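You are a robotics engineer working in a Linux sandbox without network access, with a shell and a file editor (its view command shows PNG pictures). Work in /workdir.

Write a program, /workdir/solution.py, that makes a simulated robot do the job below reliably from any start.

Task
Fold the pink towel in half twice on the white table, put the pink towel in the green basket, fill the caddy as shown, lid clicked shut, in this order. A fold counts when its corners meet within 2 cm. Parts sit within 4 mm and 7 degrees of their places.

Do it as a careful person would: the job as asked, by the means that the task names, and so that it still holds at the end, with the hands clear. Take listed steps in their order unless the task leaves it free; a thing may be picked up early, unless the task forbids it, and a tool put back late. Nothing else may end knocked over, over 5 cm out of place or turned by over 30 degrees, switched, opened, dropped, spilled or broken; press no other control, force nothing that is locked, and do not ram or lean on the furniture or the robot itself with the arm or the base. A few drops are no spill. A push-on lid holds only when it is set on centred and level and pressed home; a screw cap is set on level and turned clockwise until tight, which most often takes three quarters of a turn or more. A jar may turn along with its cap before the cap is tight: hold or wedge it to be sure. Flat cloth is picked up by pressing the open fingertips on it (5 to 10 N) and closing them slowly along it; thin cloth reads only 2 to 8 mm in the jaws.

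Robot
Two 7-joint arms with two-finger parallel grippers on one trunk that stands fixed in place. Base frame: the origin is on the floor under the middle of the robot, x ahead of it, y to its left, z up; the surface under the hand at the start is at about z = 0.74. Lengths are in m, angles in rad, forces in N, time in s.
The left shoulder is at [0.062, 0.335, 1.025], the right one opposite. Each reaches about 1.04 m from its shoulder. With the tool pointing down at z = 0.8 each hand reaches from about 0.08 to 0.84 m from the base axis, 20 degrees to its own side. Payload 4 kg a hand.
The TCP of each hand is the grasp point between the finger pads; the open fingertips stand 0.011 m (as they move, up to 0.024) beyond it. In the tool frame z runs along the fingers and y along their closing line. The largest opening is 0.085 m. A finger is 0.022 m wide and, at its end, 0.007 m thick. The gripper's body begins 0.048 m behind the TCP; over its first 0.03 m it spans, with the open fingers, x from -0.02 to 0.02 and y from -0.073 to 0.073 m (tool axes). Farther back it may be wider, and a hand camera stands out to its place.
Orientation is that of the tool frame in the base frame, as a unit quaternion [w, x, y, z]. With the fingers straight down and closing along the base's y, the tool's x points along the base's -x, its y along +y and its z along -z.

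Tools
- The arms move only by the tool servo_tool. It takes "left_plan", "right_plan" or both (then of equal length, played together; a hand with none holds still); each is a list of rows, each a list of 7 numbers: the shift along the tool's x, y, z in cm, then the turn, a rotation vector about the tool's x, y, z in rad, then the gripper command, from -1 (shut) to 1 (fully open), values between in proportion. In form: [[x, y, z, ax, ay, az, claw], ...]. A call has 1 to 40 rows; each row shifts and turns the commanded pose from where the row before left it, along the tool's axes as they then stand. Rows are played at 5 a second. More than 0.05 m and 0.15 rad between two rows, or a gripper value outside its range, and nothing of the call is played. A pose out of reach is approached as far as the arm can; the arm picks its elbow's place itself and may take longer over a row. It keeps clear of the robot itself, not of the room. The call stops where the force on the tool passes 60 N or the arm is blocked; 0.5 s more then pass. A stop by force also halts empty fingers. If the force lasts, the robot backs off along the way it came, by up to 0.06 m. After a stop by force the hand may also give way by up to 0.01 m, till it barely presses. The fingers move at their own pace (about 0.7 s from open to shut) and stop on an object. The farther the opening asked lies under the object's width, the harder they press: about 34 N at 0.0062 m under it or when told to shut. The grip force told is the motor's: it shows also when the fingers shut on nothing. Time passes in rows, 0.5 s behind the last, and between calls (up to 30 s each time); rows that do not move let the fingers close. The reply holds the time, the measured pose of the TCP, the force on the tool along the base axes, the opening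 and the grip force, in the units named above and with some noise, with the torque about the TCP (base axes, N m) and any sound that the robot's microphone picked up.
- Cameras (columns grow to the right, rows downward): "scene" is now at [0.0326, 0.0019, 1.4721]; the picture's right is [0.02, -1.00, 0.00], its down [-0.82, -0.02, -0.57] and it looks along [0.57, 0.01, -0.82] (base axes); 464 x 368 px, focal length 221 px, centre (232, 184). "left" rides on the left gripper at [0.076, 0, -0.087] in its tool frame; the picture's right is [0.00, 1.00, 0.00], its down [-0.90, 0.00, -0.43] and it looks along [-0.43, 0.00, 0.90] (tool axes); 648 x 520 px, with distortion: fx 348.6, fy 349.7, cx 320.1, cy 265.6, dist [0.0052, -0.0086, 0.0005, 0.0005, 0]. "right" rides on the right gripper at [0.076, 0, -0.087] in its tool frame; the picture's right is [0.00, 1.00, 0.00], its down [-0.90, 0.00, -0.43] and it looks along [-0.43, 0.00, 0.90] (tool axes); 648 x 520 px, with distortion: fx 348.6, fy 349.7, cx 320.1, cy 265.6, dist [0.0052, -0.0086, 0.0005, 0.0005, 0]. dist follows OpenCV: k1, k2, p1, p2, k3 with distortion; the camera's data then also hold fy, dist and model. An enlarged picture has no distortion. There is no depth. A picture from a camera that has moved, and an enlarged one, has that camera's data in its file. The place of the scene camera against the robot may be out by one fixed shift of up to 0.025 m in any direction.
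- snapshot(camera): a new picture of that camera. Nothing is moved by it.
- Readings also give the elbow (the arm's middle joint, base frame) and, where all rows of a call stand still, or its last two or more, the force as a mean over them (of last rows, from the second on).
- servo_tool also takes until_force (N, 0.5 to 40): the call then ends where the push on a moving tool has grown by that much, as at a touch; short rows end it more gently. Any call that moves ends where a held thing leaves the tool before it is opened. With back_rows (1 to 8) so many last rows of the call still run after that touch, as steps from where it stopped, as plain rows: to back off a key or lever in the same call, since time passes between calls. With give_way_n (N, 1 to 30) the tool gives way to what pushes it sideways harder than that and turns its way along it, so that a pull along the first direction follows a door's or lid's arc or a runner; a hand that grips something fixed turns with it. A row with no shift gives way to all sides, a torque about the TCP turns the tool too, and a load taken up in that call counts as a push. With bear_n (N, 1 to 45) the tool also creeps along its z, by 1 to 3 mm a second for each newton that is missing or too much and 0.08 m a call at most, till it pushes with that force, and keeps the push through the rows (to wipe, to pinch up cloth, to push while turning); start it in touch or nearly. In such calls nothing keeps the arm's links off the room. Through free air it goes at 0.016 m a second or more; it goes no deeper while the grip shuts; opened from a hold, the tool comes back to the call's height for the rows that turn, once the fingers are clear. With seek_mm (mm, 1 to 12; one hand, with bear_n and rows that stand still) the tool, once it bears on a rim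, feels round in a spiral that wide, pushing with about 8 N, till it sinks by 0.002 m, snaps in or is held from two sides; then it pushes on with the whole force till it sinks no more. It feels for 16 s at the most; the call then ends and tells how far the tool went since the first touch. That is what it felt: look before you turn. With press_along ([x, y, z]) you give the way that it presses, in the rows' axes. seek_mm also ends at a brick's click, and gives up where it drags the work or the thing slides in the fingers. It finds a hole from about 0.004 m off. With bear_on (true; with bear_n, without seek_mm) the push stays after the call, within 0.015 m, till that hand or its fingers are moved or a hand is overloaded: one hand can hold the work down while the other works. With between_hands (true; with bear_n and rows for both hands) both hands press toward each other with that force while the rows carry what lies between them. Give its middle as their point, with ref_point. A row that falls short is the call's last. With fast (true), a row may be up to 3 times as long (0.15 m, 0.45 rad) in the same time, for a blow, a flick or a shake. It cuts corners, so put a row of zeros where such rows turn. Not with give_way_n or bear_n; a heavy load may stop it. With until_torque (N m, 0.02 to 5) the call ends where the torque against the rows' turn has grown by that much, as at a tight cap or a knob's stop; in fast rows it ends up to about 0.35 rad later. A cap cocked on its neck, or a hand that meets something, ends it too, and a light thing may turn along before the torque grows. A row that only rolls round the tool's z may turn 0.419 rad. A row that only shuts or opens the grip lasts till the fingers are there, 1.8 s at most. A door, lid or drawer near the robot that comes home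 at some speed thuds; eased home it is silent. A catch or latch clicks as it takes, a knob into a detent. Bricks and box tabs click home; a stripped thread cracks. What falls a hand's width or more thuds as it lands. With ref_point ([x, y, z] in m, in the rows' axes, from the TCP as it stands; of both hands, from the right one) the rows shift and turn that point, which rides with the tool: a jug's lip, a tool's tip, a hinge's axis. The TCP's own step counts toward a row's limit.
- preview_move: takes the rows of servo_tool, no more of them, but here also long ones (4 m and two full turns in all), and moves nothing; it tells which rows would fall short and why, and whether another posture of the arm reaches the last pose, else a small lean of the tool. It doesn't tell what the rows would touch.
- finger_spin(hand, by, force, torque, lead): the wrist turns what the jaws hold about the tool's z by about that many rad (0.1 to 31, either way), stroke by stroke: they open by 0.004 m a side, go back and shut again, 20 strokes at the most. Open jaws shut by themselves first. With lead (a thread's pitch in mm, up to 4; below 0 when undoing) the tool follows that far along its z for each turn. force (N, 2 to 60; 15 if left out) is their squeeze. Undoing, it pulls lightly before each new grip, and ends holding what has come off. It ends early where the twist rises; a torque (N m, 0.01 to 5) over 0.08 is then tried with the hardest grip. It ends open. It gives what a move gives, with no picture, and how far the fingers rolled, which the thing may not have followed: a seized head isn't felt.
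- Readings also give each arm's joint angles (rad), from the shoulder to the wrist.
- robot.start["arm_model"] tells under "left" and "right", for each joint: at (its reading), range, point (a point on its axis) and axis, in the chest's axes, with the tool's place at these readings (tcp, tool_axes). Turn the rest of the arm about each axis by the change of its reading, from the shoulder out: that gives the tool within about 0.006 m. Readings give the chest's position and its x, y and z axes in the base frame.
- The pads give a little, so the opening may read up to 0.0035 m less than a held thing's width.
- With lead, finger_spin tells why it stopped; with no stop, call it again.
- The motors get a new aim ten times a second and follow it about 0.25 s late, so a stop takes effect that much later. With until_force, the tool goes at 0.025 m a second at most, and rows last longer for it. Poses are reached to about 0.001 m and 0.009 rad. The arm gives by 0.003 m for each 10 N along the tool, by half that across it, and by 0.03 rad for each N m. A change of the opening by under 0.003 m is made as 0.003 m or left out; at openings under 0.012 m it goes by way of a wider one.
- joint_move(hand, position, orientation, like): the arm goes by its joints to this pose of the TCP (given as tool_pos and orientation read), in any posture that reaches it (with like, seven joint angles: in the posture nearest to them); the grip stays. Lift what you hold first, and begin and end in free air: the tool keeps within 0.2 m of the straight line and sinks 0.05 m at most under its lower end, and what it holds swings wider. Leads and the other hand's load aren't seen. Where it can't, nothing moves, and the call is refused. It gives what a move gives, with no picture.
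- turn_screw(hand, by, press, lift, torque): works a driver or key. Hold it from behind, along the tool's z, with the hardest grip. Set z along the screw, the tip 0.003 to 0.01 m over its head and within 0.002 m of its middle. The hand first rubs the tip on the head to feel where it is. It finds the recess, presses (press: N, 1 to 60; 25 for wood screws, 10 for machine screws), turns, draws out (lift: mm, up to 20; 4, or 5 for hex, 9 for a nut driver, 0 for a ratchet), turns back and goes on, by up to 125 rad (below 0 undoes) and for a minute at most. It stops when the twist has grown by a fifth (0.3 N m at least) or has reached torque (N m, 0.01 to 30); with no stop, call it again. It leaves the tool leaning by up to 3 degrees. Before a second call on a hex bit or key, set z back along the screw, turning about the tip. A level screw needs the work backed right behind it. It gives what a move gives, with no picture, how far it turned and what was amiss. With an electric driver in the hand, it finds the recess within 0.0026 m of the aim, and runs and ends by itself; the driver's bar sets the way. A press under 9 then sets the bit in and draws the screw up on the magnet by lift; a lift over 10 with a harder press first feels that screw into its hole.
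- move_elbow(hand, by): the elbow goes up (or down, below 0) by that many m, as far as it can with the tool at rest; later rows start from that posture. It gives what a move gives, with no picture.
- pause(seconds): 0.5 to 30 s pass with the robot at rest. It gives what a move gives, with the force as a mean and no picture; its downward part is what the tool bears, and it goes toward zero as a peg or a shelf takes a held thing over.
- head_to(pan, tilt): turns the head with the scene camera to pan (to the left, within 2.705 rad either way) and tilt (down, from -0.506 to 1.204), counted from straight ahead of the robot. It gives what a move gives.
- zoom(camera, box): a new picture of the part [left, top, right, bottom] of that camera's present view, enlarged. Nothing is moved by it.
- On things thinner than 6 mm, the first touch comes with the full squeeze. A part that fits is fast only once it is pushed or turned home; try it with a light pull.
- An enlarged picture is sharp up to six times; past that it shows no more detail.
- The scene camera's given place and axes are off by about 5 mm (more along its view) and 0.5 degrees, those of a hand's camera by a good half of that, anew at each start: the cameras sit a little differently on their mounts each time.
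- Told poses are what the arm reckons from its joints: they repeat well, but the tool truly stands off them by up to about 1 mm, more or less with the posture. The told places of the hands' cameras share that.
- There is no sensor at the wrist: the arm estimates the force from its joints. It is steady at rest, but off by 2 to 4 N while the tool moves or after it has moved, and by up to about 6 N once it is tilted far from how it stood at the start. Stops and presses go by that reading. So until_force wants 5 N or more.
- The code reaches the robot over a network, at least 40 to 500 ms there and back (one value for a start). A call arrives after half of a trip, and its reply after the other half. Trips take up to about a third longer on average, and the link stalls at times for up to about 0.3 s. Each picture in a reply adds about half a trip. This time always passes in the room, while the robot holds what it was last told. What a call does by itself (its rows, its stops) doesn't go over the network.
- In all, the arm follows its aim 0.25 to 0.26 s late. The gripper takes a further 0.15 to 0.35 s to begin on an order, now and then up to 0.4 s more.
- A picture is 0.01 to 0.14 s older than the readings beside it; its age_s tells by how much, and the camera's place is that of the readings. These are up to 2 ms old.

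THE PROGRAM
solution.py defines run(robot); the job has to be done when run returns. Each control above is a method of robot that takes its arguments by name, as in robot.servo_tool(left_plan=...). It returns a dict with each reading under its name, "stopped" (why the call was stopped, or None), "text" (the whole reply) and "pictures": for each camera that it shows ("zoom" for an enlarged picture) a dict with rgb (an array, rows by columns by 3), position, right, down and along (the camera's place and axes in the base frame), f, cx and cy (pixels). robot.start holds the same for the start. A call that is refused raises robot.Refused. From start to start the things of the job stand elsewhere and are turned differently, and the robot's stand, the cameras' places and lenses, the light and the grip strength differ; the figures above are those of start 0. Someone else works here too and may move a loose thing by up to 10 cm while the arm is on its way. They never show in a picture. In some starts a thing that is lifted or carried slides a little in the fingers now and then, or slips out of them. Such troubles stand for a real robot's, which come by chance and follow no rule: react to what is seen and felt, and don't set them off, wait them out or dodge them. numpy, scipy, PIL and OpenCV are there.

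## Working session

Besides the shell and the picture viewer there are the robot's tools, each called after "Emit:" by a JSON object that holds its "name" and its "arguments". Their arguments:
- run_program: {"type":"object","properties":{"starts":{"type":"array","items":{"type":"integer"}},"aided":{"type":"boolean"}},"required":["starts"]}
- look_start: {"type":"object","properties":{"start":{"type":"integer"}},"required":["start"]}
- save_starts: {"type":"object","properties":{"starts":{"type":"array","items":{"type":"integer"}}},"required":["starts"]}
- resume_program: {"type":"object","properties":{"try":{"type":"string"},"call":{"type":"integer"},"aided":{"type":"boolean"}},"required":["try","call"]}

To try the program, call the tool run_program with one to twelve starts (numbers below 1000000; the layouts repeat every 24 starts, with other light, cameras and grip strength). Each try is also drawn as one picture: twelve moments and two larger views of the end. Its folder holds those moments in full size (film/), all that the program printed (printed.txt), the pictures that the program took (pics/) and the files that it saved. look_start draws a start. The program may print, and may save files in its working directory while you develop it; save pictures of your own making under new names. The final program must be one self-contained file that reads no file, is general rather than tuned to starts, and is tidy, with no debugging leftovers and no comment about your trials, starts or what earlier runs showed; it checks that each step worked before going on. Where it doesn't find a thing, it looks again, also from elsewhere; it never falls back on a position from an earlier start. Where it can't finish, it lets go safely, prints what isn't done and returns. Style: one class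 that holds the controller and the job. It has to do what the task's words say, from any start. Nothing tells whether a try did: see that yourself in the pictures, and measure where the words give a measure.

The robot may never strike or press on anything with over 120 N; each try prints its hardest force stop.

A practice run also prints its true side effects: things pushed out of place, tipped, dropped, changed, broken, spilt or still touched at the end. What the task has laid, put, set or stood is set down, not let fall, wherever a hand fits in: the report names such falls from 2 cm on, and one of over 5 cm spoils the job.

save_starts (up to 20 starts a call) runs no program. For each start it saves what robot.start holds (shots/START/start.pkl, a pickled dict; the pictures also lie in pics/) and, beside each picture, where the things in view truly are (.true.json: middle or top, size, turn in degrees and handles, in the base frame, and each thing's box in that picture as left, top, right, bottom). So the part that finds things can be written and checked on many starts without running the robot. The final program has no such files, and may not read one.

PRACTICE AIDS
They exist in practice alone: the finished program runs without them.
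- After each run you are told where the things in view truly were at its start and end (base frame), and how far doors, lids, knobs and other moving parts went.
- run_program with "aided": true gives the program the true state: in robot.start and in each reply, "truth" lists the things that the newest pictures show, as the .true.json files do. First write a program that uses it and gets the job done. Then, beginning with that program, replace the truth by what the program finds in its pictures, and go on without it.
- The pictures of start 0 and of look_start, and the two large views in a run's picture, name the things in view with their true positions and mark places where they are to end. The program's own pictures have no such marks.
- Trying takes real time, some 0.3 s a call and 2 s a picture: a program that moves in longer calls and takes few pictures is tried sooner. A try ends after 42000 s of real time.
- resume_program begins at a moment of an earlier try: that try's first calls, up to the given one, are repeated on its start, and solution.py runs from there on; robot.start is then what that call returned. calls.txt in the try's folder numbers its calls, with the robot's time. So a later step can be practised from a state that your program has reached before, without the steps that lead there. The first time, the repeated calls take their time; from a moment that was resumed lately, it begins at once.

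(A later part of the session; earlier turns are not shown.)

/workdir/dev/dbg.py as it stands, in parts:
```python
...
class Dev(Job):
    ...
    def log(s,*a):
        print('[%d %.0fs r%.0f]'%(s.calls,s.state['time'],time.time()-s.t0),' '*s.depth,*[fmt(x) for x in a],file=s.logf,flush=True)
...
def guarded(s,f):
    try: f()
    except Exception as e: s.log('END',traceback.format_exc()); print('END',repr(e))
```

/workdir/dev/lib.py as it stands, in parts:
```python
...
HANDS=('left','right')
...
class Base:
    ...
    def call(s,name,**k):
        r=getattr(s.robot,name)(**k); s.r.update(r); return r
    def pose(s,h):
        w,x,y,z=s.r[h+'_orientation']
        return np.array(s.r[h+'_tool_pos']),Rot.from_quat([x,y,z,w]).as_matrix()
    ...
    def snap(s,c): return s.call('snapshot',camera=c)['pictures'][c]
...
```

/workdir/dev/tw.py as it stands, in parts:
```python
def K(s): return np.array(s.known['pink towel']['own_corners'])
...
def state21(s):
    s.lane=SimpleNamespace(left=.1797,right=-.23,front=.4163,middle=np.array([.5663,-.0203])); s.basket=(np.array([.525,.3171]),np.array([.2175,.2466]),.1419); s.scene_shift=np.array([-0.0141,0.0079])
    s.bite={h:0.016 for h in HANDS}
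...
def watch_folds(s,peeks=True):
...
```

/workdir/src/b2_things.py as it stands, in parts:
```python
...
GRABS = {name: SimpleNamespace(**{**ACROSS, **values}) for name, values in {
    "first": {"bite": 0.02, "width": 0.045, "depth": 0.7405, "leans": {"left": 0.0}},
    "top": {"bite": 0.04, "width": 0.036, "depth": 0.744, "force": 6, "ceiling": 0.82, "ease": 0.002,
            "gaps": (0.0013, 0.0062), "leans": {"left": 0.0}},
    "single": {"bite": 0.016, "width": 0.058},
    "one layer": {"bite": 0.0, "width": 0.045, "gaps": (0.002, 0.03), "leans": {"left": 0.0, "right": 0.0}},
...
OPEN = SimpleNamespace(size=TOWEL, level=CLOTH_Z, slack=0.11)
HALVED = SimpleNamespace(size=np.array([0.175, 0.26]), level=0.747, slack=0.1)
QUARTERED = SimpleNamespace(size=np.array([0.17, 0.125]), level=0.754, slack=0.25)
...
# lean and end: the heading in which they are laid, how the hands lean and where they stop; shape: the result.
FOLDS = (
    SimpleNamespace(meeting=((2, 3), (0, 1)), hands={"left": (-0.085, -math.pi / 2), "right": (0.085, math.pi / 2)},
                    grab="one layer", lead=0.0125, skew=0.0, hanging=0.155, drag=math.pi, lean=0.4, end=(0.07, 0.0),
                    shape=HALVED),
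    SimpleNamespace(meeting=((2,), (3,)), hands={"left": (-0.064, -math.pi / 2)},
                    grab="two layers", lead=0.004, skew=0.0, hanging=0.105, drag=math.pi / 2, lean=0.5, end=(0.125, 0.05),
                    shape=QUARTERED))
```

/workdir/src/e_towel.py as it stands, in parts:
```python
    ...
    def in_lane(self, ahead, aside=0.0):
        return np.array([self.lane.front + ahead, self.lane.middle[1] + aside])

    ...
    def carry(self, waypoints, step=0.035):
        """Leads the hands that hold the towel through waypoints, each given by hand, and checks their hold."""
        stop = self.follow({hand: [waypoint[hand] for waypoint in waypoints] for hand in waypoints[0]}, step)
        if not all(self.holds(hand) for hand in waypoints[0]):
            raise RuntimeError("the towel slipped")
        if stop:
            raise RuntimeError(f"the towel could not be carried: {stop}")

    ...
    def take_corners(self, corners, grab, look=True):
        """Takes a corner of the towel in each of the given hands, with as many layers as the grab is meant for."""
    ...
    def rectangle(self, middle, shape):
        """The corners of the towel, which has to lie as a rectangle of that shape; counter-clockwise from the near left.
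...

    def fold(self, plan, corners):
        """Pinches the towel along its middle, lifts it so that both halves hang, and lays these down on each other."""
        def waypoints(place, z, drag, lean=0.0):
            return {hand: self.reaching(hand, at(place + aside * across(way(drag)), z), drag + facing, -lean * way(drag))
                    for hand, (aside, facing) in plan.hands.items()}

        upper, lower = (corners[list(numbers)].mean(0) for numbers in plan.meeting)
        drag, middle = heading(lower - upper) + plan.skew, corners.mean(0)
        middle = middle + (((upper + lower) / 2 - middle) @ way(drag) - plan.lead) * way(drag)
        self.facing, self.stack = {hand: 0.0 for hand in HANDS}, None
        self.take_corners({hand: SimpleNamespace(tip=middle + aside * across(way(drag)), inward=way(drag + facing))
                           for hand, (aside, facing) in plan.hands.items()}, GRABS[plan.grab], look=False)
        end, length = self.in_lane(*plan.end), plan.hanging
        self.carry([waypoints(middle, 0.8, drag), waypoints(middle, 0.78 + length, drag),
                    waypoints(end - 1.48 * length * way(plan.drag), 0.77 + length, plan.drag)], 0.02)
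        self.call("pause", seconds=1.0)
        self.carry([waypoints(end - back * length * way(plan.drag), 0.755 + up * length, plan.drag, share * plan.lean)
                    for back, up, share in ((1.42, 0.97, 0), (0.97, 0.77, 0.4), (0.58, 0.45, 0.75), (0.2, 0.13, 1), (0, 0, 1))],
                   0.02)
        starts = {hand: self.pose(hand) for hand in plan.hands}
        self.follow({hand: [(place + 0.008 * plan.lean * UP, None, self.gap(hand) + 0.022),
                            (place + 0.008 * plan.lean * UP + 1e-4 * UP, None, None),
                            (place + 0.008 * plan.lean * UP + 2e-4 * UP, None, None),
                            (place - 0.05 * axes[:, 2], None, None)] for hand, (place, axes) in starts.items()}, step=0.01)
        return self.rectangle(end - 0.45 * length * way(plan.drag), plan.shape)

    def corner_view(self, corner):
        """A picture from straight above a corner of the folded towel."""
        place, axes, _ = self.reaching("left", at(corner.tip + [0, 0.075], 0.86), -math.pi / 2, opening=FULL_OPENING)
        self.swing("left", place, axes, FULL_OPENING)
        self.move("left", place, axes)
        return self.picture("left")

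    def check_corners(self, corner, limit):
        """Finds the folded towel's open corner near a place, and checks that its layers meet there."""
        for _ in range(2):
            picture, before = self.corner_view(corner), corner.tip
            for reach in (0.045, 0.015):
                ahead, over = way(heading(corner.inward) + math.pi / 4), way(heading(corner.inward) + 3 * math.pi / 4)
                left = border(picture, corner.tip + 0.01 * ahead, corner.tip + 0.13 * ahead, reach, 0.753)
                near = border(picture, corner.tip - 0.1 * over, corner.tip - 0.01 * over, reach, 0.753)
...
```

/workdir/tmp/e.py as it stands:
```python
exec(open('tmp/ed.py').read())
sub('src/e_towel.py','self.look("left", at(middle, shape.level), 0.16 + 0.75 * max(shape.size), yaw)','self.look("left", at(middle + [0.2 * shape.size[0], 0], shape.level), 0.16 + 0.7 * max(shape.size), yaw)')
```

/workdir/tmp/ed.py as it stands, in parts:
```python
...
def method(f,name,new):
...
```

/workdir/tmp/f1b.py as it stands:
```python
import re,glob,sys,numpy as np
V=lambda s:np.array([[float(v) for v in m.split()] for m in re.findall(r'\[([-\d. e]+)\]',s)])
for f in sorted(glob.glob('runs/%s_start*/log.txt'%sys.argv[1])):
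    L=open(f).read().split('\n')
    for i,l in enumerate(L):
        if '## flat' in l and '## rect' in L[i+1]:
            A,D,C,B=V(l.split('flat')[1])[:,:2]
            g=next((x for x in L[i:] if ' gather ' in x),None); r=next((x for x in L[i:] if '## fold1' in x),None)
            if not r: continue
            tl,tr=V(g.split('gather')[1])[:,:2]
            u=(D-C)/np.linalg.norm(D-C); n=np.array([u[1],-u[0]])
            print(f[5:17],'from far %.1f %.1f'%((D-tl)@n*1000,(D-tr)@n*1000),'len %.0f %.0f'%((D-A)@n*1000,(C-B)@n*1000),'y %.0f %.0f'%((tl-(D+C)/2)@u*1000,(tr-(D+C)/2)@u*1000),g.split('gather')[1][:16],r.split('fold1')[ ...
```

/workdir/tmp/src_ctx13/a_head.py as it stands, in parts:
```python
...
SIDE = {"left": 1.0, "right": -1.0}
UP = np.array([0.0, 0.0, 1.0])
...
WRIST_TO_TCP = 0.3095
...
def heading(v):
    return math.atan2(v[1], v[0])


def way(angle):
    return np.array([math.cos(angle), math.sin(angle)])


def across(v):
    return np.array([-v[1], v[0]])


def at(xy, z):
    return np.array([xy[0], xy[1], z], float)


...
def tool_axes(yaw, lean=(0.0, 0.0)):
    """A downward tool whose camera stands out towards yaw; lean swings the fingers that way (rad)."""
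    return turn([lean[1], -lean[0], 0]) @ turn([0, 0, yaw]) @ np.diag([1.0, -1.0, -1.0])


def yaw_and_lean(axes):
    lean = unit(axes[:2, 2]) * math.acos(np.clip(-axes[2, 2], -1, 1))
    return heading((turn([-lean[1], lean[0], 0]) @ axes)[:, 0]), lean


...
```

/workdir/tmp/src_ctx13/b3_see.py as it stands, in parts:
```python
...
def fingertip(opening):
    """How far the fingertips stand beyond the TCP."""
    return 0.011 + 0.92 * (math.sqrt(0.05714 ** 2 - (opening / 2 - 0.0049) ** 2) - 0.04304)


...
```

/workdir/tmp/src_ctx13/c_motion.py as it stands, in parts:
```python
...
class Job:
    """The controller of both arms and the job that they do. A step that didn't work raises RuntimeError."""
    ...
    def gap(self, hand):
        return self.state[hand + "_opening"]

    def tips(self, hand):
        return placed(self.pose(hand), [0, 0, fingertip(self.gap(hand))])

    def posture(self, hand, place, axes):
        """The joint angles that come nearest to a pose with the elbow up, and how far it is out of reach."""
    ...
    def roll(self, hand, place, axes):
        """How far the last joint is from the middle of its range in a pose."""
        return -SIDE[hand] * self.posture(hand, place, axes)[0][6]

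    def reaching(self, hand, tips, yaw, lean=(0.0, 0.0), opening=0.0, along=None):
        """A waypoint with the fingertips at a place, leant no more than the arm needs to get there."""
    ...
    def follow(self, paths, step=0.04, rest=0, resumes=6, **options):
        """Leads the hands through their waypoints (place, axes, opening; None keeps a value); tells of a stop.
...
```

```bash
cd /workdir; cat tmp/f2.py | head -60; python3 tmp/f2.py 066; python3 tmp/f1b.py 066; grep -h "##" runs/067_start21/log.txt; grep "##" runs/06[0-5]*/log.txt | cut -c1-200
```

```text
import re,glob,sys,numpy as np
for f in sorted(glob.glob('runs/%s_start*/log.txt'%sys.argv[1])):
    L=open(f).read().split('\n')
    for i,l in enumerate(L):
        if '## fold1' in l:
            tw=[x for x in L[:i] if 'TOWEL' in x][-1]
            c=np.array([[float(v) for v in m.split()] for m in re.findall(r'\[([-\d. e]+)\]',tw.split('TOWEL')[1])])
            g=next((x for x in L[i:] if ' gather ' in x),None); r=next((x for x in L[i:] if '## fold2' in x),None)
            if not g or not r: continue
            tip=np.array([float(v) for v in re.findall(r'\[([-\d. e]+)\]',g.split('gather')[1])[0].split()])
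            o=np.argsort(-c[:,1]); l_,r_=c[o[:2]].mean(0),c[o[2:]].mean(0); u=(l_-r_)[:2]/np.linalg.norm((l_-r_)[:2]); m=(l_+r_)[:2]/2
            print(f[5:17],'off y %.1f x %.1f'%((tip[:2]-m)@u*1000,(tip[:2]-m)@[u[1],-u[0]]*1000),'yaw %.1f'%np.degrees(np.arctan2(-u[0],u[1])),g.split('gather')[1][:10],'z %.4f'%tip[2],r.split('D C B')[1])
066_start12/ off y -12.5 x -30.0 yaw 0.1  (0.0108)  z 0.7456  [-3 29 0] [2 30 15] [-18 19 11] spread 30
066_start21/ off y -12.5 x -28.1 yaw -0.5  (0.0097)  z 0.7457  [9 33 -1] [14 37 11] [-9 27 8] spread 40
066_start21/ off y -11.4 x -28.2 yaw 0.7  (0.0111)  z 0.7459  [2 31 2] [0 29 16] [-22 17 10] spread 31
066_start23/ off y -11.1 x -28.7 yaw 0.7  (0.01) ([ z 0.7476  [1 31 0] [3 33 23] [-8 25 10] spread 33
066_start3/l off y -13.5 x -23.3 yaw -0.6  (0.0071)  z 0.7494  [8 34 -3] [14 43 -4] [-7 30 7] spread 45
066_start3/l off y -10.3 x -28.8 yaw 0.6  (0.0112)  z 0.7462  [-1 19 -10] [20 32 -3] [4 28 2] spread 38
066_start5/l off y -12.1 x -29.7 yaw 0.4  (0.0104)  z 0.7467  [8 30 0] [19 37 15] [-4 28 11] spread 42
066_start8/l off y -9.4 x -27.8 yaw -1.1  (0.0121)  z 0.7458  [-5 26 -3] [-5 26 15] [-25 16 9] spread 30
066_start12/ from far 163.0 167.3 len 332 337 y 88 -80  (0.0064 0.0064)  D-A [7 -5 3] C-B [10 -4 7] AB 257
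066_start21/ from far 160.3 165.5 len 326 335 y 87 -79  (0.0063 0.0071)  D-A [10 -5 1] C-B [12 -6 9] AB 254
066_start21/ from far 165.4 167.4 len 329 335 y 86 -81  (0.004 0.0061)   D-A [13 -6 0] C-B [9 -4 12] AB 258
066_start23/ from far 161.9 165.1 len 330 335 y 86 -83  (0.0056 0.0052)  D-A [8 -6 -1] C-B [2 -7 12] AB 255
066_start3/l from far 160.7 164.6 len 324 334 y 83 -84  (0.0043 0.0041)  D-A [12 -4 0] C-B [17 3 0] AB 259
066_start3/l from far 160.4 166.5 len 325 337 y 92 -75  (0.0064 0.0052)  D-A [9 -6 17] C-B [6 -11 5] AB 250
066_start5/l from far 161.3 165.8 len 323 337 y 83 -83  (0.0061 0.004)   D-A [12 -4 1] C-B [6 -7 6] AB 254
066_start8/l from far 158.8 166.4 len 325 334 y 89 -79  (0.004 0.0043)   D-A [6 1 11] C-B [10 -1 10] AB 256
[8 264s r57]  ## flat [0.402 0.118 0.749] [0.728 0.108 0.743] [0.726 -0.151 0.749] [0.391 -0.125 0.747]
[8 264s r57]  ## rect seen-true [-10 -6] [2 1] [1 2] [-2 -21] sides [338 258 338 258]
[29 332s r436]  ## fold1 D-A [-27 -9 7] C-B [-30 -9 9] AB 256
[29 332s r436]  ## rect seen-true [0 -4] [27 5] [28 1] [-2 -8] sides [175 260 175 260]
[44 370s r815]  ## fold2 yaw 19 A [0.647 -0.072 0.743] D C B [-17 34 0] [-8 8 12] [5 7 5] C-B [-13 1] spread 38
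runs/060_start0/log.txt:[15 336s r381]  ## flat [0.675 0.121 0.743] [0.349 0.131 0.743] [0.341 -0.111 0.744] [0.674 -0.138 0.751]
runs/060_start0/log.txt:[15 336s r381]  ## rect seen-true [-0 -3] [7 -10] [2 -13] [-0 -0] sides [319 245 331 256]
runs/060_start0/log.txt:[35 403s r765]  ## fold1 D-A [-8 4 5] C-B [-7 10 9] AB 258
runs/060_start0/log.txt:[35 403s r765]  ## rect seen-true [-8 2] [-0 -2] [-2 -6] [-9 4] sides [165 257 168 251]
runs/060_start0/log.txt:[55 455s r1084]  ## fold2 A [0.489 -0.073 0.747] (in,left) D C B [7 25 -5] [-17 17 22] [2 -8 4] spread 33
runs/060_start0/log.txt:[55 455s r1084]  ## rect seen-true [-19 -13] [-26 -38] [-2 -30] [-21 -5] sides [164 141 178 128]
runs/060_start0/log.txt:[91 552s r2072]  ## basket A [0.412 0.262 0.753] (in,left) D C B [7 5 -6] [-16 17 9] [0 -7 3] spread 28
runs/061_start0/log.txt:[1 404s r2]  ## var 0.125 0.06 0.7
runs/061_start0/log.txt:[2 404s r4]  ## fold1 D-A [-8 4 5] C-B [-7 10 9] AB 258
runs/061_start0/log.txt:[9 423s r173]  ## pinched gap 0.0113 ADCB [-46 105 -4] [-54 108 1] [-51 -90 8] [-45 -104 -4]
runs/061_start0/log.txt:[12 429s r280]  ## hang gap 0.0113 ADCB [-46 18 -113] [-50 42 -104] [-54 -7 -87] [-41 8 -114]
runs/061_start0/log.txt:[15 435s r383]  ## down gap 0.0096 ADCB [-50 -106 -8] [-57 -91 -12] [-52 -92 10] [-43 -113 -4]
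runs/061_start0/log.txt:[21 446s r447]  ## fold2 A [0.458 -0.062 0.747] (in,left) D C B [-7 15 -4] [-2 14 18] [7 -8 4] spread 27
runs/062_start0/log.txt:[1 404s r2]  ## var 0.125 0.045 0.7
runs/062_start0/log.txt:[2 404s r4]  ## fold1 D-A [-8 4 5] C-B [-7 10 9] AB 258
runs/062_start0/log.txt:[9 421s r125]  ## pinched gap 0.0096 ADCB [-46 108 -5] [-54 111 -0] [-52 -94 6] [-45 -106 -5]
runs/062_start0/log.txt:[12 427s r212]  ## hang gap 0.0084 ADCB [-42 -5 -117] [-43 6 -114] [-62 -25 -87] [-38 -12 -117]
runs/062_start0/log.txt:[15 434s r319]  ## down gap 0.0084 ADCB [-50 -113 -10] [-55 -94 -13] [-63 -87 9] [-44 -117 -5]
runs/062_start0/log.txt:[21 444s r384]  ## fold2 A [0.46 -0.069 0.745] (in,left) D C B [-6 18 -2] [-14 23 18] [6 -4 6] spread 34
runs/063_start0/log.txt:[1 404s r2]  ## var 0.145 0.06 0.4
runs/063_start0/log.txt:[2 404s r4]  ## fold1 D-A [-8 4 5] C-B [-7 10 9] AB 258
runs/063_start0/log.txt:[9 423s r154]  ## pinched gap 0.0115 ADCB [-32 104 -4] [-40 107 1] [-33 -90 7] [-27 -104 -4]
runs/063_start0/log.txt:[12 429s r225]  ## hang gap 0.0115 ADCB [-43 -0 -107] [-40 10 -106] [-48 -13 -82] [-37 -11 -108]
runs/063_start0/log.txt:[14 433s r284]  ## down gap 0.0115 ADCB [-52 -98 -7] [-48 -90 -12] [-55 -80 11] [-44 -105 -3]
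runs/063_start0/log.txt:[20 444s r340]  ## fold2 A [0.436 -0.057 0.748] (in,left) D C B [3 9 -5] [-4 18 16] [7 -7 4] spread 27
runs/064_start0/log.txt:[1 404s r2]  ## var 0.14 0.083 0.5
runs/064_start0/log.txt:[2 404s r4]  ## fold1 D-A [-8 4 5] C-B [-7 10 9] AB 258
runs/064_start0/log.txt:[10 425s r165]  ## pinched gap 0.0115 ADCB [-36 90 -4] [-44 92 1] [-40 -71 8] [-35 -83 -4]
runs/064_start0/log.txt:[15 436s r324]  ## down gap 0.0108 ADCB [-41 -90 -10] [-48 -72 -13] [-40 -77 9] [-34 -96 -6]
runs/064_start0/log.txt:[21 446s r376]  ## fold2 A [0.452 -0.048 0.746] (in,left) D C B [-8 19 -2] [1 13 18] [8 -6 4] spread 30
runs/065_start0/log.txt:[1 404s r2]  ## var 0.11 0.083 0.5
runs/065_start0/log.txt:[2 404s r4]  ## fold1 D-A [-8 4 5] C-B [-7 10 9] AB 258
runs/065_start0/log.txt:[10 424s r157]  ## pinched gap 0.0125 ADCB [-54 97 -4] [-61 101 1] [-57 -80 8] [-48 -91 -4]
runs/065_start0/log.txt:[15 435s r315]  ## down gap 0.0115 ADCB [-59 -91 -11] [-67 -65 -14] [-56 -81 3] [-35 -97 -8]
runs/065_start0/log.txt:[21 447s r390]  ## fold2 A [0.463 -0.046 0.745] (in,left) D C B [-8 26 -2] [2 9 15] [22 -8 3] spread 45
```

```bash
cd /workdir; grep "##" runs/054*/log.txt | cut -c10-200; grep "##" runs/055*/log.txt | cut -c10-200; grep "##" runs/04[89]*/log.txt runs/050*/log.txt | cut -c6-200
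```

```text
start0/log.txt:[106 275s r2020]  ## skew 0.01 slack 0.014
start0/log.txt:[131 338s r2582]  ## fold1 D-A [4 9 6] C-B [-8 25 7] AB 258
start0/log.txt:[147 381s r2904]   ## thrown A [0.408 -0.032 0.743] (in,left) D C B [-12 5 0] [-78 -16 3] [-62 -7 9] spread 79
start0/log.txt:[185 499s r3719]  ## fold2 A [0.386 -0.01 0.743] (in,left) D C B [-13 5 5] [-16 25 22] [-1 28 33] spread 30
start0/log.txt:[204 549s r3973]  ## basket A [0.41 0.248 0.778] (in,left) D C B [-5 1 5] [-1 9 9] [16 8 24] spread 23
start10/log.txt:[115 265s r2052]  ## skew 0.01 slack 0.014
start10/log.txt:[138 309s r2371]  ## fold1 D-A [13 13 6] C-B [9 27 11] AB 259
start10/log.txt:[196 481s r3810]  ## skew 0.01 slack 0.022
start10/log.txt:[219 527s r4123]  ## fold1 D-A [-8 -8 34] C-B [-9 29 2] AB 258
start10/log.txt:[296 750s r5914]  ## skew 0.01 slack 0.014
start12/log.txt:[94 236s r1928]  ## skew 0.01 slack 0.014
start12/log.txt:[117 282s r2224]  ## fold1 D-A [5 2 7] C-B [3 17 10] AB 258
start12/log.txt:[142 354s r2866]   ## thrown A [0.383 -0.078 0.743] (in,left) D C B [-2 3 6] [-84 17 2] [-66 -6 1] spread 86
start12/log.txt:[164 408s r3208]  ## fold2 A [0.377 -0.076 0.743] (in,left) D C B [-2 4 7] [-3 14 33] [8 3 25] spread 15
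start12/log.txt:[183 457s r3613]  ## basket A [0.336 0.252 0.747] (in,left) D C B [9 -5 11] [-3 5 29] [11 -10 16] spread 21
start12/log.txt:[256 649s r5096]  ## skew 0.01 slack 0.022
start12/log.txt:[279 696s r5321]  ## fold1 D-A [2 -4 36] C-B [-2 24 11] AB 258
start12/log.txt:[295 735s r5511]   ## thrown A [0.377 -0.034 0.743] (in,left) D C B [-5 3 3] [-48 -29 3] [-39 -45 2] spread 60
start17/log.txt:[192 498s r4186]  ## skew 0.01 slack 0.022
start17/log.txt:[217 551s r4702]  ## fold1 D-A [3 1 6] C-B [-5 19 19] AB 259
start17/log.txt:[233 588s r4949]   ## thrown A [0.384 0.218 0.743] (in,left) D C B [-2 1 6] [-90 -1 6] [-65 -27 4] spread 90
start17/log.txt:[263 672s r5471]  ## fold2 A [0.38 0.218 0.743] (in,left) D C B [-2 2 5] [14 -11 17] [36 -27 2] spread 48
start18/log.txt:[164 427s r3108]  ## skew 0.01 slack 0.014
start21/log.txt:[94 233s r1841]  ## skew 0.01 slack 0.022
start21/log.txt:[117 290s r2190]  ## fold1 D-A [-2 -25 4] C-B [0 20 28] AB 259
start21/log.txt:[215 578s r4445]  ## skew 0.01 slack 0.014
start21/log.txt:[238 633s r4865]  ## fold1 D-A [-8 -6 1] C-B [-4 14 13] AB 257
start21/log.txt:[263 698s r5271]   ## thrown A [0.467 -0.076 0.744] (in,left) D C B [-3 -4 6] [-100 -11 3] [-81 -19 7] spread 101
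start21/log.txt:[293 778s r5718]  ## fold2 A [0.461 -0.071 0.746] (in,left) D C B [-2 -4 5] [30 -15 7] [22 -20 12] spread 34
start21/log.txt:[312 834s r6010]  ## basket A [0.476 0.255 0.748] (in,left) D C B [-7 -8 12] [13 -14 11] [-4 -20 11] spread 21
start3/log.txt:[149 409s r3521]  ## skew 0.01 slack 0.022
start3/log.txt:[174 466s r3898]  ## fold1 D-A [3 11 39] C-B [-9 35 -1] AB 259
start3/log.txt:[224 615s r5156]  ## skew 0.01 slack 0.014
start3/log.txt:[249 670s r5495]  ## fold1 D-A [3 7 8] C-B [-8 20 13] AB 259
start3/log.txt:[274 734s r5898]   ## thrown A [0.478 0.123 0.743] (in,left) D C B [-11 4 3] [-98 -2 3] [-83 -13 9] spread 98
start3/log.txt:[304 818s r6412]  ## fold2 A [0.458 0.132 0.743] (in,left) D C B [-11 5 6] [2 8 15] [-9 5 34] spread 13
start3/log.txt:[323 867s r6769]  ## basket A [0.443 0.443 0.75] (in,left) D C B [-5 -4 7] [0 -10 21] [1 -15 30] spread 15
start6/log.txt:[75 178s r1710]  ## skew 0.01 slack 0.014
start6/log.txt:[98 223s r1995]  ## fold1 D-A [5 10 5] C-B [0 22 10] AB 258
start6/log.txt:[177 438s r3739]  ## skew 0.01 slack 0.022
start6/log.txt:[200 487s r4033]  ## fold1 D-A [-2 -2 28] C-B [-2 29 13] AB 260
start6/log.txt:[225 548s r4612]   ## thrown A [0.434 0.034 0.743] (in,left) D C B [-9 -1 3] [-70 -24 -2] [-66 -22 7] spread 74
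start6/log.txt:[255 630s r5164]  ## fold2 A [0.426 0.034 0.743] (in,left) D C B [-8 1 7] [7 1 13] [6 -7 14] spread 16
start6/log.txt:[274 678s r5397]  ## basket A [0.442 0.331 0.747] (in,left) D C B [-12 -5 10] [3 -14 9] [3 -23 6] spread 24
3]  ## fold1 D-A [0 -6 8] C-B [-7 9 12] AB 259
112]  ## pinched [-94 95 -3] [-94 89 5] [-80 -98 13] [-77 -108 -3]
r132]  ## low [-94 72 -48] [-96 68 -43] [-87 -80 -44] [-78 -89 -48]
r160]  ## hang [-85 6 -102] [-84 19 -94] [-88 -30 -85] [-80 -3 -104]
r195]  ## half [-85 -59 -68] [-81 -35 -68] [-86 -70 -61] [-79 -74 -68]
r244]  ## down [-87 -98 -12] [-83 -74 -12] [-80 -102 9] [-78 -109 -9]
r303]  ## fold2 A [0.455 0.003 0.743] D C B [4 24 0] [6 -5 19] [8 -11 3] spread 35
048_start9/log.txt:[2 225s r2]  ## fold1 D-A [0 -6 8] C-B [-7 9 12] AB 259
048_start9/log.txt:[13 248s r91]  ## mid A [0.443 0.063 0.743] D C B [0 -3 6] [6 -53 101] [10 -51 70] spread 53
048_start9/log.txt:[13 248s r91]  ## edge 0.1547
048_start9/log.txt:[21 265s r154]  ## flipped A [0.442 0.078 0.743] D C B [-1 -2 6] [4 76 10] [-1 59 9] spread 78
048_start9/log.txt:[22 265s r155]  ## corners <tip=[0.4437 0.0668] inward=[0.9685 -0.2489] angle=1.995 flaw=0.003203> <tip=[0.4726 -0.0129] inward=[0.424 0.9057] angle=1.689 flaw=0.0005301> <tip=
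048_start9/log.txt:[29 285s r249]  ## rel {left:[0.1273 0.0146] right:[0.0457 -0.0013]}
048_start9/log.txt:[30 285s r253]  ## regrabbed A [0.453 0.101 0.743] D C B [-1 -2 6] [5 59 3] [10 51 3] spread 61
048_start9/log.txt:[32 288s r289]  ## back A [0.448 0.097 0.743] D C B [-1 -2 5] [29 -41 80] [34 -49 81] spread 60
048_start9/log.txt:[34 288s r298]  ## dyaw 0.03476 [0.4769 0.1021 0.5945 0.1264]
048_start9/log.txt:[36 291s r323]  ## back A [0.448 0.097 0.743] D C B [-1 -2 5] [16 -11 58] [21 -19 59] spread 28
048_start9/log.txt:[38 291s r335]  ## dyaw 0.03476 [0.4768 0.1028 0.5944 0.1271]
048_start9/log.txt:[40 293s r361]  ## placed A [0.448 0.098 0.743] D C B [-1 -3 5] [11 13 30] [17 4 30] spread 20
048_start9/log.txt:[49 305s r424]  ## released A [0.448 0.097 0.743] D C B [-2 -2 6] [7 14 11] [9 7 17] spread 18
048_start9/log.txt:[49 305s r424]  ## vs goal [8.5 11.5]
049_start9/log.txt:[2 225s r2]  ## fold1 D-A [0 -6 8] C-B [-7 9 12] AB 259
049_start9/log.txt:[13 254s r161]  ## mid A [0.479 -0.032 0.743] D C B [1 -2 6] [43 -38 102] [43 -34 70] spread 57
049_start9/log.txt:[13 254s r161]  ## edge 0.1568
049_start9/log.txt:[20 271s r248]  ## flipped A [0.447 -0.023 0.743] D C B [2 -5 5] [-59 12 3] [-49 -7 5] spread 63
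049_start9/log.txt:[21 271s r250]  ## corners [0.3889 -0.0072] [0.4047 -0.0312] [0.5456 -0.0724] [0.6091 0.0897] [0.5349 0.1244] [0.4452 0.1322]
049_start9/log.txt:[21 271s r250]  ## near [0.3889 -0.0072] C [0.388 -0.011 0.746] B [0.398 -0.03 0.748] len 0.1539
049_start9/log.txt:[28 295s r344]  ## regrabbed A [0.444 -0.001 0.742] D C B [1 -6 3] [-48 -2 11] [-45 -3 6] spread 49
049_start9/log.txt:[30 298s r373]  ## back A [0.449 -0.017 0.743] D C B [0 -4 6] [61 -5 88] [64 -6 83] spread 64
049_start9/log.txt:[33 298s r384]  ## edges 1.113 1.121 y0 1.187
049_start9/log.txt:[35 301s r402]  ## back A [0.449 -0.017 0.743] D C B [0 -4 6] [34 -10 67] [38 -12 63] spread 40
049_start9/log.txt:[38 301s r415]  ## edges 1.112 1.12 y0 1.187
049_start9/log.txt:[40 304s r432]  ## placed A [0.449 -0.017 0.743] D C B [0 -4 6] [10 1 39] [14 0 34] spread 15
049_start9/log.txt:[41 304s r437]  ##   framed placed D C B [-4 -2] [5 -9] [6 -13] top-hand [-27 16]
049_start9/log.txt:[48 319s r480]  ## released A [0.449 -0.017 0.743] D C B [0 -4 6] [-5 -2 24] [4 -13 24] spread 14
049_start9/log.txt:[48 319s r480]  ##   framed released D C B [-4 -2] [-4 4] [-10 -9] top-hand [-40 24]
050_start9/log.txt:[2 225s r2]  ## fold1 D-A [0 -6 8] C-B [-7 9 12] AB 259
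050_start9/log.txt:[18 270s r278]   ## thrown A [0.459 -0.011 0.743] (in,left) D C B [4 -4 3] [-67 -22 3] [-50 -31 10] spread 73
050_start9/log.txt:[40 318s r625]  ## fold2 A [0.452 0.001 0.743] (in,left) D C B [2 -2 6] [-9 23 27] [9 10 28] spread 27
050_start9/log.txt:[43 326s r644]  ## lower seen - A [-0.3943 -0.6222]
050_start9/log.txt:[60 368s r931]  ## basket A [0.432 0.267 0.755] (in,left) D C B [5 -8 18] [1 3 27] [20 -7 31] spread 21
```

```bash
cd /workdir; ls runs/066_start21/my runs/067_start21/my | head -150; grep -n "def first_fold" -A150 tmp/src_ctx12/e_towel.py | head -190
```

```text
runs/066_start21/my:
004_turn_head.pkl
004_turn_head.png
005_sight.pkl
005_sight.png
007_turn_head.pkl
007_turn_head.png
008_sight.pkl
008_sight.png
010_find_basket.pkl
010_find_basket.png
012_find_parts.pkl
012_find_parts.png
014_find_parts.pkl
014_find_parts.png
016_turn_head.pkl
016_turn_head.png
019_locate.pkl
019_locate.png
023_close_in.pkl
023_close_in.png
026_still_there.pkl
026_still_there.png
038_lift_towel.pkl
038_lift_towel.png
041_seen_anew.pkl
041_seen_anew.png
050_locate.pkl
050_locate.png
054_close_in.pkl
054_close_in.png
057_still_there.pkl
057_still_there.png
070_trail.pkl
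070_trail.png
073_seen_anew.pkl
073_seen_anew.png
080_upper_corner.pkl
080_upper_corner.png
087_seen_anew.pkl
087_seen_anew.png
093_near_corners.pkl
093_near_corners.png
105_rectangle.pkl
105_rectangle.png
107_rectangle.pkl
107_rectangle.png
125_rectangle.pkl
125_rectangle.png
127_rectangle.pkl
127_rectangle.png
142_rectangle.pkl
142_rectangle.png
145_lift_towel.pkl
145_lift_towel.png
148_seen_anew.pkl
148_seen_anew.png
156_trail.pkl
156_trail.png
159_trail.pkl
159_trail.png
165_lift_towel.pkl
165_lift_towel.png
168_seen_anew.pkl
168_seen_anew.png
176_trail.pkl
176_trail.png
179_seen_anew.pkl
179_seen_anew.png
186_upper_corner.pkl
186_upper_corner.png
193_seen_anew.pkl
193_seen_anew.png
199_near_corners.pkl
199_near_corners.png
211_rectangle.pkl
211_rectangle.png
213_rectangle.pkl
213_rectangle.png
231_rectangle.pkl
231_rectangle.png
233_rectangle.pkl
233_rectangle.png
248_rectangle.pkl
248_rectangle.png

runs/067_start21/my:
006_rectangle.pkl
006_rectangle.png
008_rectangle.pkl
008_rectangle.png
026_rectangle.pkl
026_rectangle.png
029_rectangle.pkl
029_rectangle.png
044_rectangle.pkl
044_rectangle.png
264:    def first_fold(self):
265-        """Lifts the open towel by its near corners, lays it down again and folds these onto the other two.
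266-
267-        The upper layer goes a little to the left, since it will be the inner one of the second fold and stick out.
268-        """
269-        def near_edge():
270-            corners = self.near_corners()
271-            if corners[0] is None:
272-                raise RuntimeError("the towel's near edge does not lie flat")
273-            return dict(zip(HANDS, corners))
274-
275-        self.rise(*HANDS)
276-        corners = near_edge()
277-        self.facing = {hand: 0.0 for hand in HANDS}
278-        self.take_corners(corners, GRABS["single"])
279-        self.hang_and_lay()
280-        for path in (((0.16, 0.85, 0.3), (0.08, 0.816, 0.6)), ((FOLD_INSET + 0.02, 0.785, 0.9), (FOLD_INSET, 0.768, 1))):
281-            left, right = (corner.tip for corner in near_edge().values())
282-            inward, middle = heading(left - right) - math.pi / 2, (left + right) / 2 + FOLD_SKEW * unit(left - right)
283-            self.carry([self.edge_poses(middle + ahead * way(inward), z, self.span() - slack * FOLD_SLACK, inward)
284-                        for ahead, z, slack in path], 0.025)
285-        self.let_go("right", "left")
286-
287-    def folded_shape(self, size, z):
288-        """The corners of the folded towel, which must be a rectangle of about that size, by side: (ahead, left)."""
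289-        self.park(*HANDS)
290-        outline, corners = self.see_towel(z)
291-        middle, found, yaw = bounding_box(outline)
292-        swing = turn([0, 0, yaw])[:2, :2]
293-        shape = {side: SimpleNamespace(tip=middle + swing @ (found / 2 * side), inward=-swing @ unit(side))
294-                 for side in itertools.product((1, -1), repeat=2)}
295-        for corner in shape.values():
296-            corner.tip = corner.tip + strayed(corner, corners, 0.025, np.zeros(2))
297-        self.stack = shape[-1, 1]
298-        if np.abs(found - size).max() > 0.03 or area(outline) < 0.83 * found.prod():
299-            raise RuntimeError("the fold is not even")
300-        return shape
301-
302-    def throw_over(self):
303-        """Lifts the right half, swings the towel round and throws that half over, so far that its edge lies on the table.
304-
305-        On the way the hands turn their jaws across the bend; at the end the opening fingers stroke the edge out.
306-        """
307-        def waypoints(round_, along, z, share=1.0, opening=0.0, apart=0.0):
308-            yaw = first_yaw + round_ * (THROW_YAW - first_yaw)
309-            middle = (left + right) / 2 + round_ * (self.in_lane(0.27, -0.06) - (left + right) / 2)
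310-            middle = middle + along * across(way(yaw)) - 0.015 * share * way(yaw)
311-            half = (math.dist(left, right) + 0.012 * round_ + apart) / 2 * way(yaw)
312-            return {hand: self.reaching(hand, at(middle + SIDE[hand] * half, z),
313-                                        facing + yaw - first_yaw + SIDE[hand] * share * math.pi / 4,
314-                                        lean + round_ * ((0.1 - 0.2 * SIDE[hand]) * way(yaw) - lean), opening)
315-                    for hand, (facing, lean) in starts.items()}
316-
317-        shape = self.folded_shape(TOWEL * [0.5, 1], CLOTH_Z + 0.004)
318-        self.facing = {"left": math.pi, "right": 0.0}
319-        self.stack = None
320-        self.take_corners({hand: shape[SIDE[hand], -1] for hand in HANDS}, GRABS["double"])
321-        left, right = (self.tips(hand)[:2] for hand in HANDS)
322-        first_yaw, starts = heading(left - right), {hand: yaw_and_lean(self.pose(hand)[1]) for hand in HANDS}
323-        self.carry([waypoints(0, 0, 0.77, 0), waypoints(0.35, 0, 0.81, 0), waypoints(0.7, 0, 0.835, 0),
324-                    waypoints(1, -0.01, 0.85, 0.2), waypoints(1, 0.05, 0.85, 0.6), waypoints(1, 0.1, 0.82),
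325-                    waypoints(1, 0.145, 0.79), waypoints(1, 0.165, 0.764)], 0.025)
326-        self.follow({hand: [waypoint] for hand, waypoint in waypoints(1, 0.166, 0.764, 1, 0.016).items()}, rest=2)
327-        path = [waypoints(1, 0.21, 0.76, 1, 0.025, 0.01), waypoints(1, 0.255, 0.763, 1, 0.03, 0.03),
328-                waypoints(1, 0.255, 0.82, 1, 0.03, 0.06), waypoints(1, 0.215, 0.9, 1, 0.03, 0.2)]
329-        self.follow({hand: [waypoint[hand] for waypoint in path] for hand in HANDS}, step=0.015)
330-
331-    def thrown_corners(self):
332-        """The corners of the half that was thrown over, by hand."""
333-        self.park(*HANDS)
334-        outline, inward = self.see_towel(CLOTH_Z + 0.003)[0], THROW_YAW - math.pi / 2
335-        for _ in range(2):
336-            corners = {hand: outermost(outline, way(inward - SIDE[hand] * math.pi / 4)) for hand in HANDS}
337-            edge = corners["left"].tip - corners["right"].tip
338-            inward += np.clip(wrap(heading(edge) - math.pi / 2 - inward), -0.3, 0.3)
339-        self.stack = corners["right"]
340-        if abs(np.linalg.norm(edge) - FOLDED_LENGTH + 0.008) > 0.025 or np.ptp(outline @ way(inward)) < 0.15:
341-            raise RuntimeError("the half that was thrown over does not lie flat")
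342-        return corners
343-
344-    def second_fold(self):
345-        """Throws the right half over, takes its corners anew the right way up, and lays them onto the other two.
346-
347-        Gives the corner in which the towel's four corners lie.
348-        """
349-        def waypoints(places, z, opening=0.0):
350-            swing = wrap(heading(places["left"] - places["right"]) - heading(starts["left"][0] - starts["right"][0]))
351-            return {hand: self.reaching(hand, at(places[hand], z), yaw + swing, lean, opening)
352-                    for hand, (_, yaw, lean) in starts.items()}
353-
354-        def over_corner(back):
355-            place = corner.tip + self.bite["right"] * corner.inward + (FLAP_INSET[0] + back) * way(inward)
356-            place = place + FLAP_INSET[1] * across(way(inward))
357-            return {"right": place, "left": place + span * across(way(inward)) - FLAP_LEAD * way(inward)}
358-
359-        self.throw_over()
360-        corners = self.thrown_corners()
361-        corners["left"].tip, self.stack = corners["left"].tip - 0.007 * corners["left"].inward, None
362-        self.take_corners(corners, GRABS["flap"], look=False)
363-        starts = {hand: (self.tips(hand)[:2], *yaw_and_lean(self.pose(hand)[1])) for hand in HANDS}
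364-        span = math.dist(starts["left"][0], starts["right"][0]) + 0.008
365-        inward = heading(corners["left"].tip - corners["right"].tip) - math.pi / 2
366-        self.carry([waypoints({hand: starts[hand][0] + back * way(inward) for hand in HANDS}, z)
367-                    for back, z in ((0.0, 0.775), (0.04, 0.815), (0.115, 0.825))], 0.02)
368-        for path in (((0.035, 0.805),), ((0.012, 0.788), (0.0, 0.774))):
369-            left, corner = self.near_corners(inward, FOLDED_LENGTH, CLOTH_Z + 0.003)
370-            if corner is None:
371-                raise RuntimeError("the lower half does not lie flat")
372-            inward = heading(left.tip - corner.tip) - math.pi / 2
373-            self.carry([waypoints(over_corner(back), z) for back, z in path], 0.012)
374-        place, axes = self.pose("left")
375-        outward = at(way(inward + 0.6 * math.pi), 0)
376-        self.follow({"left": [(place, axes, 0.013), (place + 0.025 * outward, axes, 0.018),
377-                              (place + 0.04 * outward, axes, 0.03), (place + 0.06 * (outward + UP), axes, 0.03)]}, step=0.006)
378-        self.let_go("right", width=0.067)
379-        self.shift("right", at(-0.07 * across(way(inward)), 0.06))
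380-        return corner
381-
382-    def corner_view(self, corner):
383-        """A picture from straight above a corner of the folded towel."""
384-        place, axes, _ = self.reaching("left", at(corner.tip + [0.015, 0.075], 0.86), -math.pi / 2, opening=FULL_OPENING)
385-        self.swing("left", place, axes, FULL_OPENING)
386-        self.move("left", place, axes)
387-        return self.picture("left")
388-
389-    def check_corners(self, corner, limit):
390-        """Finds the folded towel's open corner near a place, and checks that its layers meet there."""
391-        for _ in range(2):
392-            picture, before = self.corner_view(corner), corner.tip
393-            for reach in (0.045, 0.015):
394-                ahead, over = way(heading(corner.inward) + math.pi / 4), way(heading(corner.inward) + 3 * math.pi / 4)
395-                left = border(picture, corner.tip + 0.01 * ahead, corner.tip + 0.13 * ahead, reach, 0.753)
396-                near = border(picture, corner.tip - 0.1 * over, corner.tip - 0.01 * over, reach, 0.753)
397-                if left is None or near is None:
398-                    raise RuntimeError("the folded towel's edges are not to be seen")
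399-                ways = unit(left[1] - left[0]), unit(near[0] - near[1])
400-                along = np.linalg.solve(np.column_stack([ways[0], -ways[1]]), near[0] - left[0])[0]
401-                corner = SimpleNamespace(tip=left[0] + along * ways[0], inward=unit(ways[0] + ways[1]))
402-            if math.dist(corner.tip, before) < 0.02:
403-                break
404-        self.stack = corner
405-        return corner
406-
407-    def fold_and_stow(self):
408-        """Folds the towel twice and lays it into the basket; after any setback it is hung up and spread out again."""
409-        self.lift_towel()
410-        self.move_caddy()
411-        unopened = 0
412-        for attempt in range(10):
413-            try:
414-                if attempt:
```

```bash
cd /workdir; cp -r src tmp/src_ctx14
cat > tmp/e1.py <<'E'
exec(open('tmp/ed.py').read())
method('src/e_towel.py','fold','''    def fold(self, plan, corners):
        """Pinches the towel along its middle, lifts it so that both halves hang, and lays these down on each other.

        The fingers point along the table while the ends come down, so that no layer falls behind round a bend.
        """
        upper, lower = (corners[list(numbers)].mean(0) for numbers in plan.meeting)
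        drag, middle = heading(lower - upper), corners.mean(0)
        middle = middle + (((upper + lower) / 2 - middle) @ way(drag) - plan.lead) * way(drag)
        self.facing, self.stack = {hand: 0.0 for hand in HANDS}, None
        self.take_corners({hand: SimpleNamespace(tip=middle + aside * across(way(drag)), inward=way(drag + facing))
                           for hand, (aside, facing) in plan.hands.items()}, GRABS[plan.grab], look=False)
        self.carry([self.crease_poses(plan, at(middle, z), drag, 0.0) for z in (0.8, 0.78 + plan.hanging)], 0.02)
        self.lay_down(plan)
        starts = {hand: self.pose(hand) for hand in plan.hands}
        self.follow({hand: [(place + 0.008 * plan.leans[-1] * UP, None, self.gap(hand) + 0.022),
                            (place + 0.008 * plan.leans[-1] * UP + 1e-4 * UP, None, None),
                            (place + 0.008 * plan.leans[-1] * UP + 2e-4 * UP, None, None),
                            (place - 0.05 * axes[:, 2], None, None)] for hand, (place, axes) in starts.items()}, step=0.01)
        return self.rectangle(self.in_lane(*plan.end) - 0.45 * plan.hanging * way(plan.drag), plan.shape)

    def crease_poses(self, plan, middle, drag, lean):
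        """Waypoints of the hands that hold a crease; their fingers trail by lean, or by as much as both arms allow."""
        options = []
        for lean in np.arange(lean, -0.51, -0.05):
            poses = {}
            for hand, (aside, facing) in plan.hands.items():
                axes = tool_axes(drag + facing, -lean * way(drag))
                poses[hand] = middle + at(aside * across(way(drag)), 0) - fingertip(0) * axes[:, 2], axes, 0.0
            options.append((max(self.posture(hand, *pose[:2])[1] for hand, pose in poses.items()), poses))
            if options[-1][0] <= 0:
                return poses
        yaws = {hand: drag + facing for hand, (_, facing) in plan.hands.items()}
        return {hand: self.reaching(hand, middle + at(aside * across(way(drag)), 0), yaws[hand]) for hand, (aside, _) in plan.hands.items()}

    def lay_down(self, plan):
        end, length = self.in_lane(*plan.end), plan.hanging
        path = [self.crease_poses(plan, at(end - back * length * way(plan.drag), 0.755 + up * length), plan.drag, lean)
                for (back, up), lean in zip(((1.48, 1.12), (1.42, 0.97), (0.97, 0.77), (0.58, 0.45), (0.2, 0.13), (0, 0)), plan.leans)]
        self.carry(path[:1], 0.02)
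        self.call("pause", seconds=1.0)
        self.carry(path[1:], 0.02)

''')
s=open('src/b2_things.py').read()
i=s.index('FOLDS = (')
s=s[:i]+'''FOLDS = (
    SimpleNamespace(meeting=((2, 3), (0, 1)), hands={"left": (-0.085, -math.pi / 2), "right": (0.085, math.pi / 2)},
                    grab="one layer", lead=0.0, hanging=0.155, drag=math.pi, leans=(1.55, 1.55, 1.55, 1.3, 0.9, 0.7),
                    end=(0.08, 0.0), shape=HALVED),
    SimpleNamespace(meeting=((2,), (3,)), hands={"left": (-0.05, -math.pi / 2)},
                    grab="two layers", lead=0.0, hanging=0.105, drag=math.pi / 2, leans=(1.55, 1.55, 1.5, 1.3, 1.0, 0.8),
                    end=(0.125, 0.04), shape=QUARTERED))
'''
open('src/b2_things.py','w').write(s)
E
python3 tmp/e1.py; cat tmp/ed.py; cat > dev/t4.py <<'E'
def rel(s,tag):
    s.snap(); c=K(s)[s.ids]; s.log('##',tag,'gap',s.gap('left'),'lean %.2f'%np.linalg.norm(yaw_and_lean(s.pose('left')[1])[1]),'A',((c[0]-s.tips('left'))*1000).round(),'D-A',((c[1]-c[0])*1000).round(),'C-B',((c[2]-c[3])*1000).round(),'B-A',((c[3]-c[0])*1000).round())
def watch_lay(s):
    lay=s.lay_down; call=s.call
    def call2(name,**k):
        r=call(name,**k)
        if name=='pause': rel(s,'leant')
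        return r
    def lay2(plan):
        rel(s,'hang'); s.call=call2
        try: lay(plan)
        finally: s.call=call
        rel(s,'down')
    s.lay_down=lay2
def run(robot):
    s=Dev(robot); state21(s); watch_folds(s); watch_lay(s)
    def go():
        corners=s.rectangle(s.in_lane(0.16),OPEN)
        for plan in FOLDS: corners=s.fold(plan,corners)
    guarded(s,go)
E
dev/build.sh dev/tw.py dev/t4.py && python3 tmp/names.py
cat > tmp/t1.py <<'E'
exec(open('tmp/lib.py').read())
class R: pass
j=Job.__new__(Job); j.shoulder={h:np.array([0.06,0.33*SIDE[h],1.025]) for h in HANDS}
for front,y in ((.29,.03),(.29,.15),(.3,.28),(.416,-.02),(.416,.28),(.36,-.05)):
    j.lane=SimpleNamespace(front=front,middle=np.array([front+.15,y]))
    for plan in FOLDS:
        end,length=j.in_lane(*plan.end),plan.hanging
        path=[j.crease_poses(plan, at(end - back * length * way(plan.drag), 0.755 + up * length), plan.drag, lean) for (back, up), lean in zip(((1.48, 1.12), (1.42, 0.97), (0.97, 0.77), (0.58, 0.45), (0.2, 0.13), (0, 0)), plan.leans)]
        print(front,y,[round(float(np.linalg.norm(yaw_and_lean(p['left'][1])[1])),2) for p in path],[round(j.roll('left',*p['left'][:2]),1) for p in path],[(p['left'][0]-WRIST_TO_TCP*p['left'][1][:,2]).round(2).tolist() for p in (path[1],path[-1])])
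E
python3 tmp/t1.py
```

```text
def sub(f,a,b,n=1):
    p='/workdir/src/'+f if '/' not in f else f; s=open(p).read()
    assert s.count(a)>=1,(f,a)
    assert n!=1 or s.count(a)==1,(f,a,s.count(a))
    open(p,'w').write(s.replace(a,b))
def method(f,name,new):
    import re
    p='/workdir/src/'+f if '/' not in f else f; s=open(p).read()
    m=re.search(r'^( *)def '+name+r'\(',s,re.M); ind=m[1]
    o=s.index('\n',m.end())+1
    e=re.search(r'^ {0,%d}[^ \n]'%len(ind),s[o:],re.M)
    end=o+e.start() if e else len(s)
    tail=s[m.start():end]; trail=tail[len(tail.rstrip('\n')):]
    open(p,'w').write(s[:m.start()]+(new.strip('\n')+trail if new.strip() else '')+s[end:])
undefined set()
unknown attrs set()
unused {'name_corners', 'state9', 'RUN', 'TAG', 'framed', 'state0', 'on_plane'} {'work'}
0.29 0.03 [1.55, 1.55, 1.55, 1.3, 0.65, 0.55] [2.4, 2.4, 2.6, 2.8, 2.6, 2.6] [[0.26, 0.12, 0.91], [0.2, 0.12, 1.04]]
0.29 0.03 [1.55, 1.55, 1.5, 1.3, 1.0, 0.8] [0.2, 0.2, 0.1, -0.0, 0.0, 0.1] [[0.46, 0.25, 0.86], [0.46, 0.31, 0.99]]
0.29 0.15 [1.15, 1.1, 0.8, 0.55, 0.35, 0.25] [2.0, 2.0, 2.0, 2.0, 2.0, 2.0] [[0.29, 0.24, 1.06], [0.29, 0.24, 1.08]]
0.29 0.15 [1.55, 1.55, 1.5, 1.3, 1.0, 0.8] [-0.1, -0.1, -0.2, -0.3, -0.3, -0.2] [[0.46, 0.37, 0.86], [0.46, 0.43, 0.99]]
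0.3 0.28 [1.15, 1.05, 0.75, 0.55, 0.3, 0.2] [1.4, 1.4, 1.4, 1.4, 1.4, 1.4] [[0.31, 0.37, 1.07], [0.31, 0.37, 1.08]]
0.3 0.28 [1.55, 1.55, 1.5, 1.3, 1.0, 0.8] [-0.4, -0.4, -0.5, -0.5, -0.5, -0.5] [[0.48, 0.5, 0.86], [0.48, 0.56, 0.99]]
0.416 -0.02 [1.55, 1.55, 1.55, 1.3, 0.9, 0.7] [2.2, 2.3, 2.4, 2.5, 2.5, 2.4] [[0.38, 0.07, 0.91], [0.28, 0.07, 1.01]]
0.416 -0.02 [1.55, 1.55, 1.5, 1.3, 1.0, 0.8] [0.2, 0.2, 0.1, 0.1, 0.1, 0.1] [[0.59, 0.2, 0.86], [0.59, 0.26, 0.99]]
0.416 0.28 [1.55, 1.55, 1.5, 0.95, 0.7, 0.6] [1.5, 1.5, 1.4, 1.4, 1.4, 1.4] [[0.38, 0.37, 0.91], [0.31, 0.37, 1.03]]
0.416 0.28 [1.55, 1.55, 1.5, 1.3, 1.0, 0.8] [-0.3, -0.3, -0.4, -0.4, -0.4, -0.4] [[0.59, 0.5, 0.86], [0.59, 0.56, 0.99]]
0.36 -0.05 [1.55, 1.55, 1.55, 1.3, 0.85, 0.7] [2.4, 2.4, 2.6, 2.7, 2.6, 2.6] [[0.33, 0.04, 0.91], [0.23, 0.04, 1.01]]
0.36 -0.05 [1.55, 1.55, 1.5, 1.3, 1.0, 0.8] [0.3, 0.3, 0.2, 0.2, 0.2, 0.2] [[0.54, 0.17, 0.86], [0.54, 0.23, 0.99]]
```

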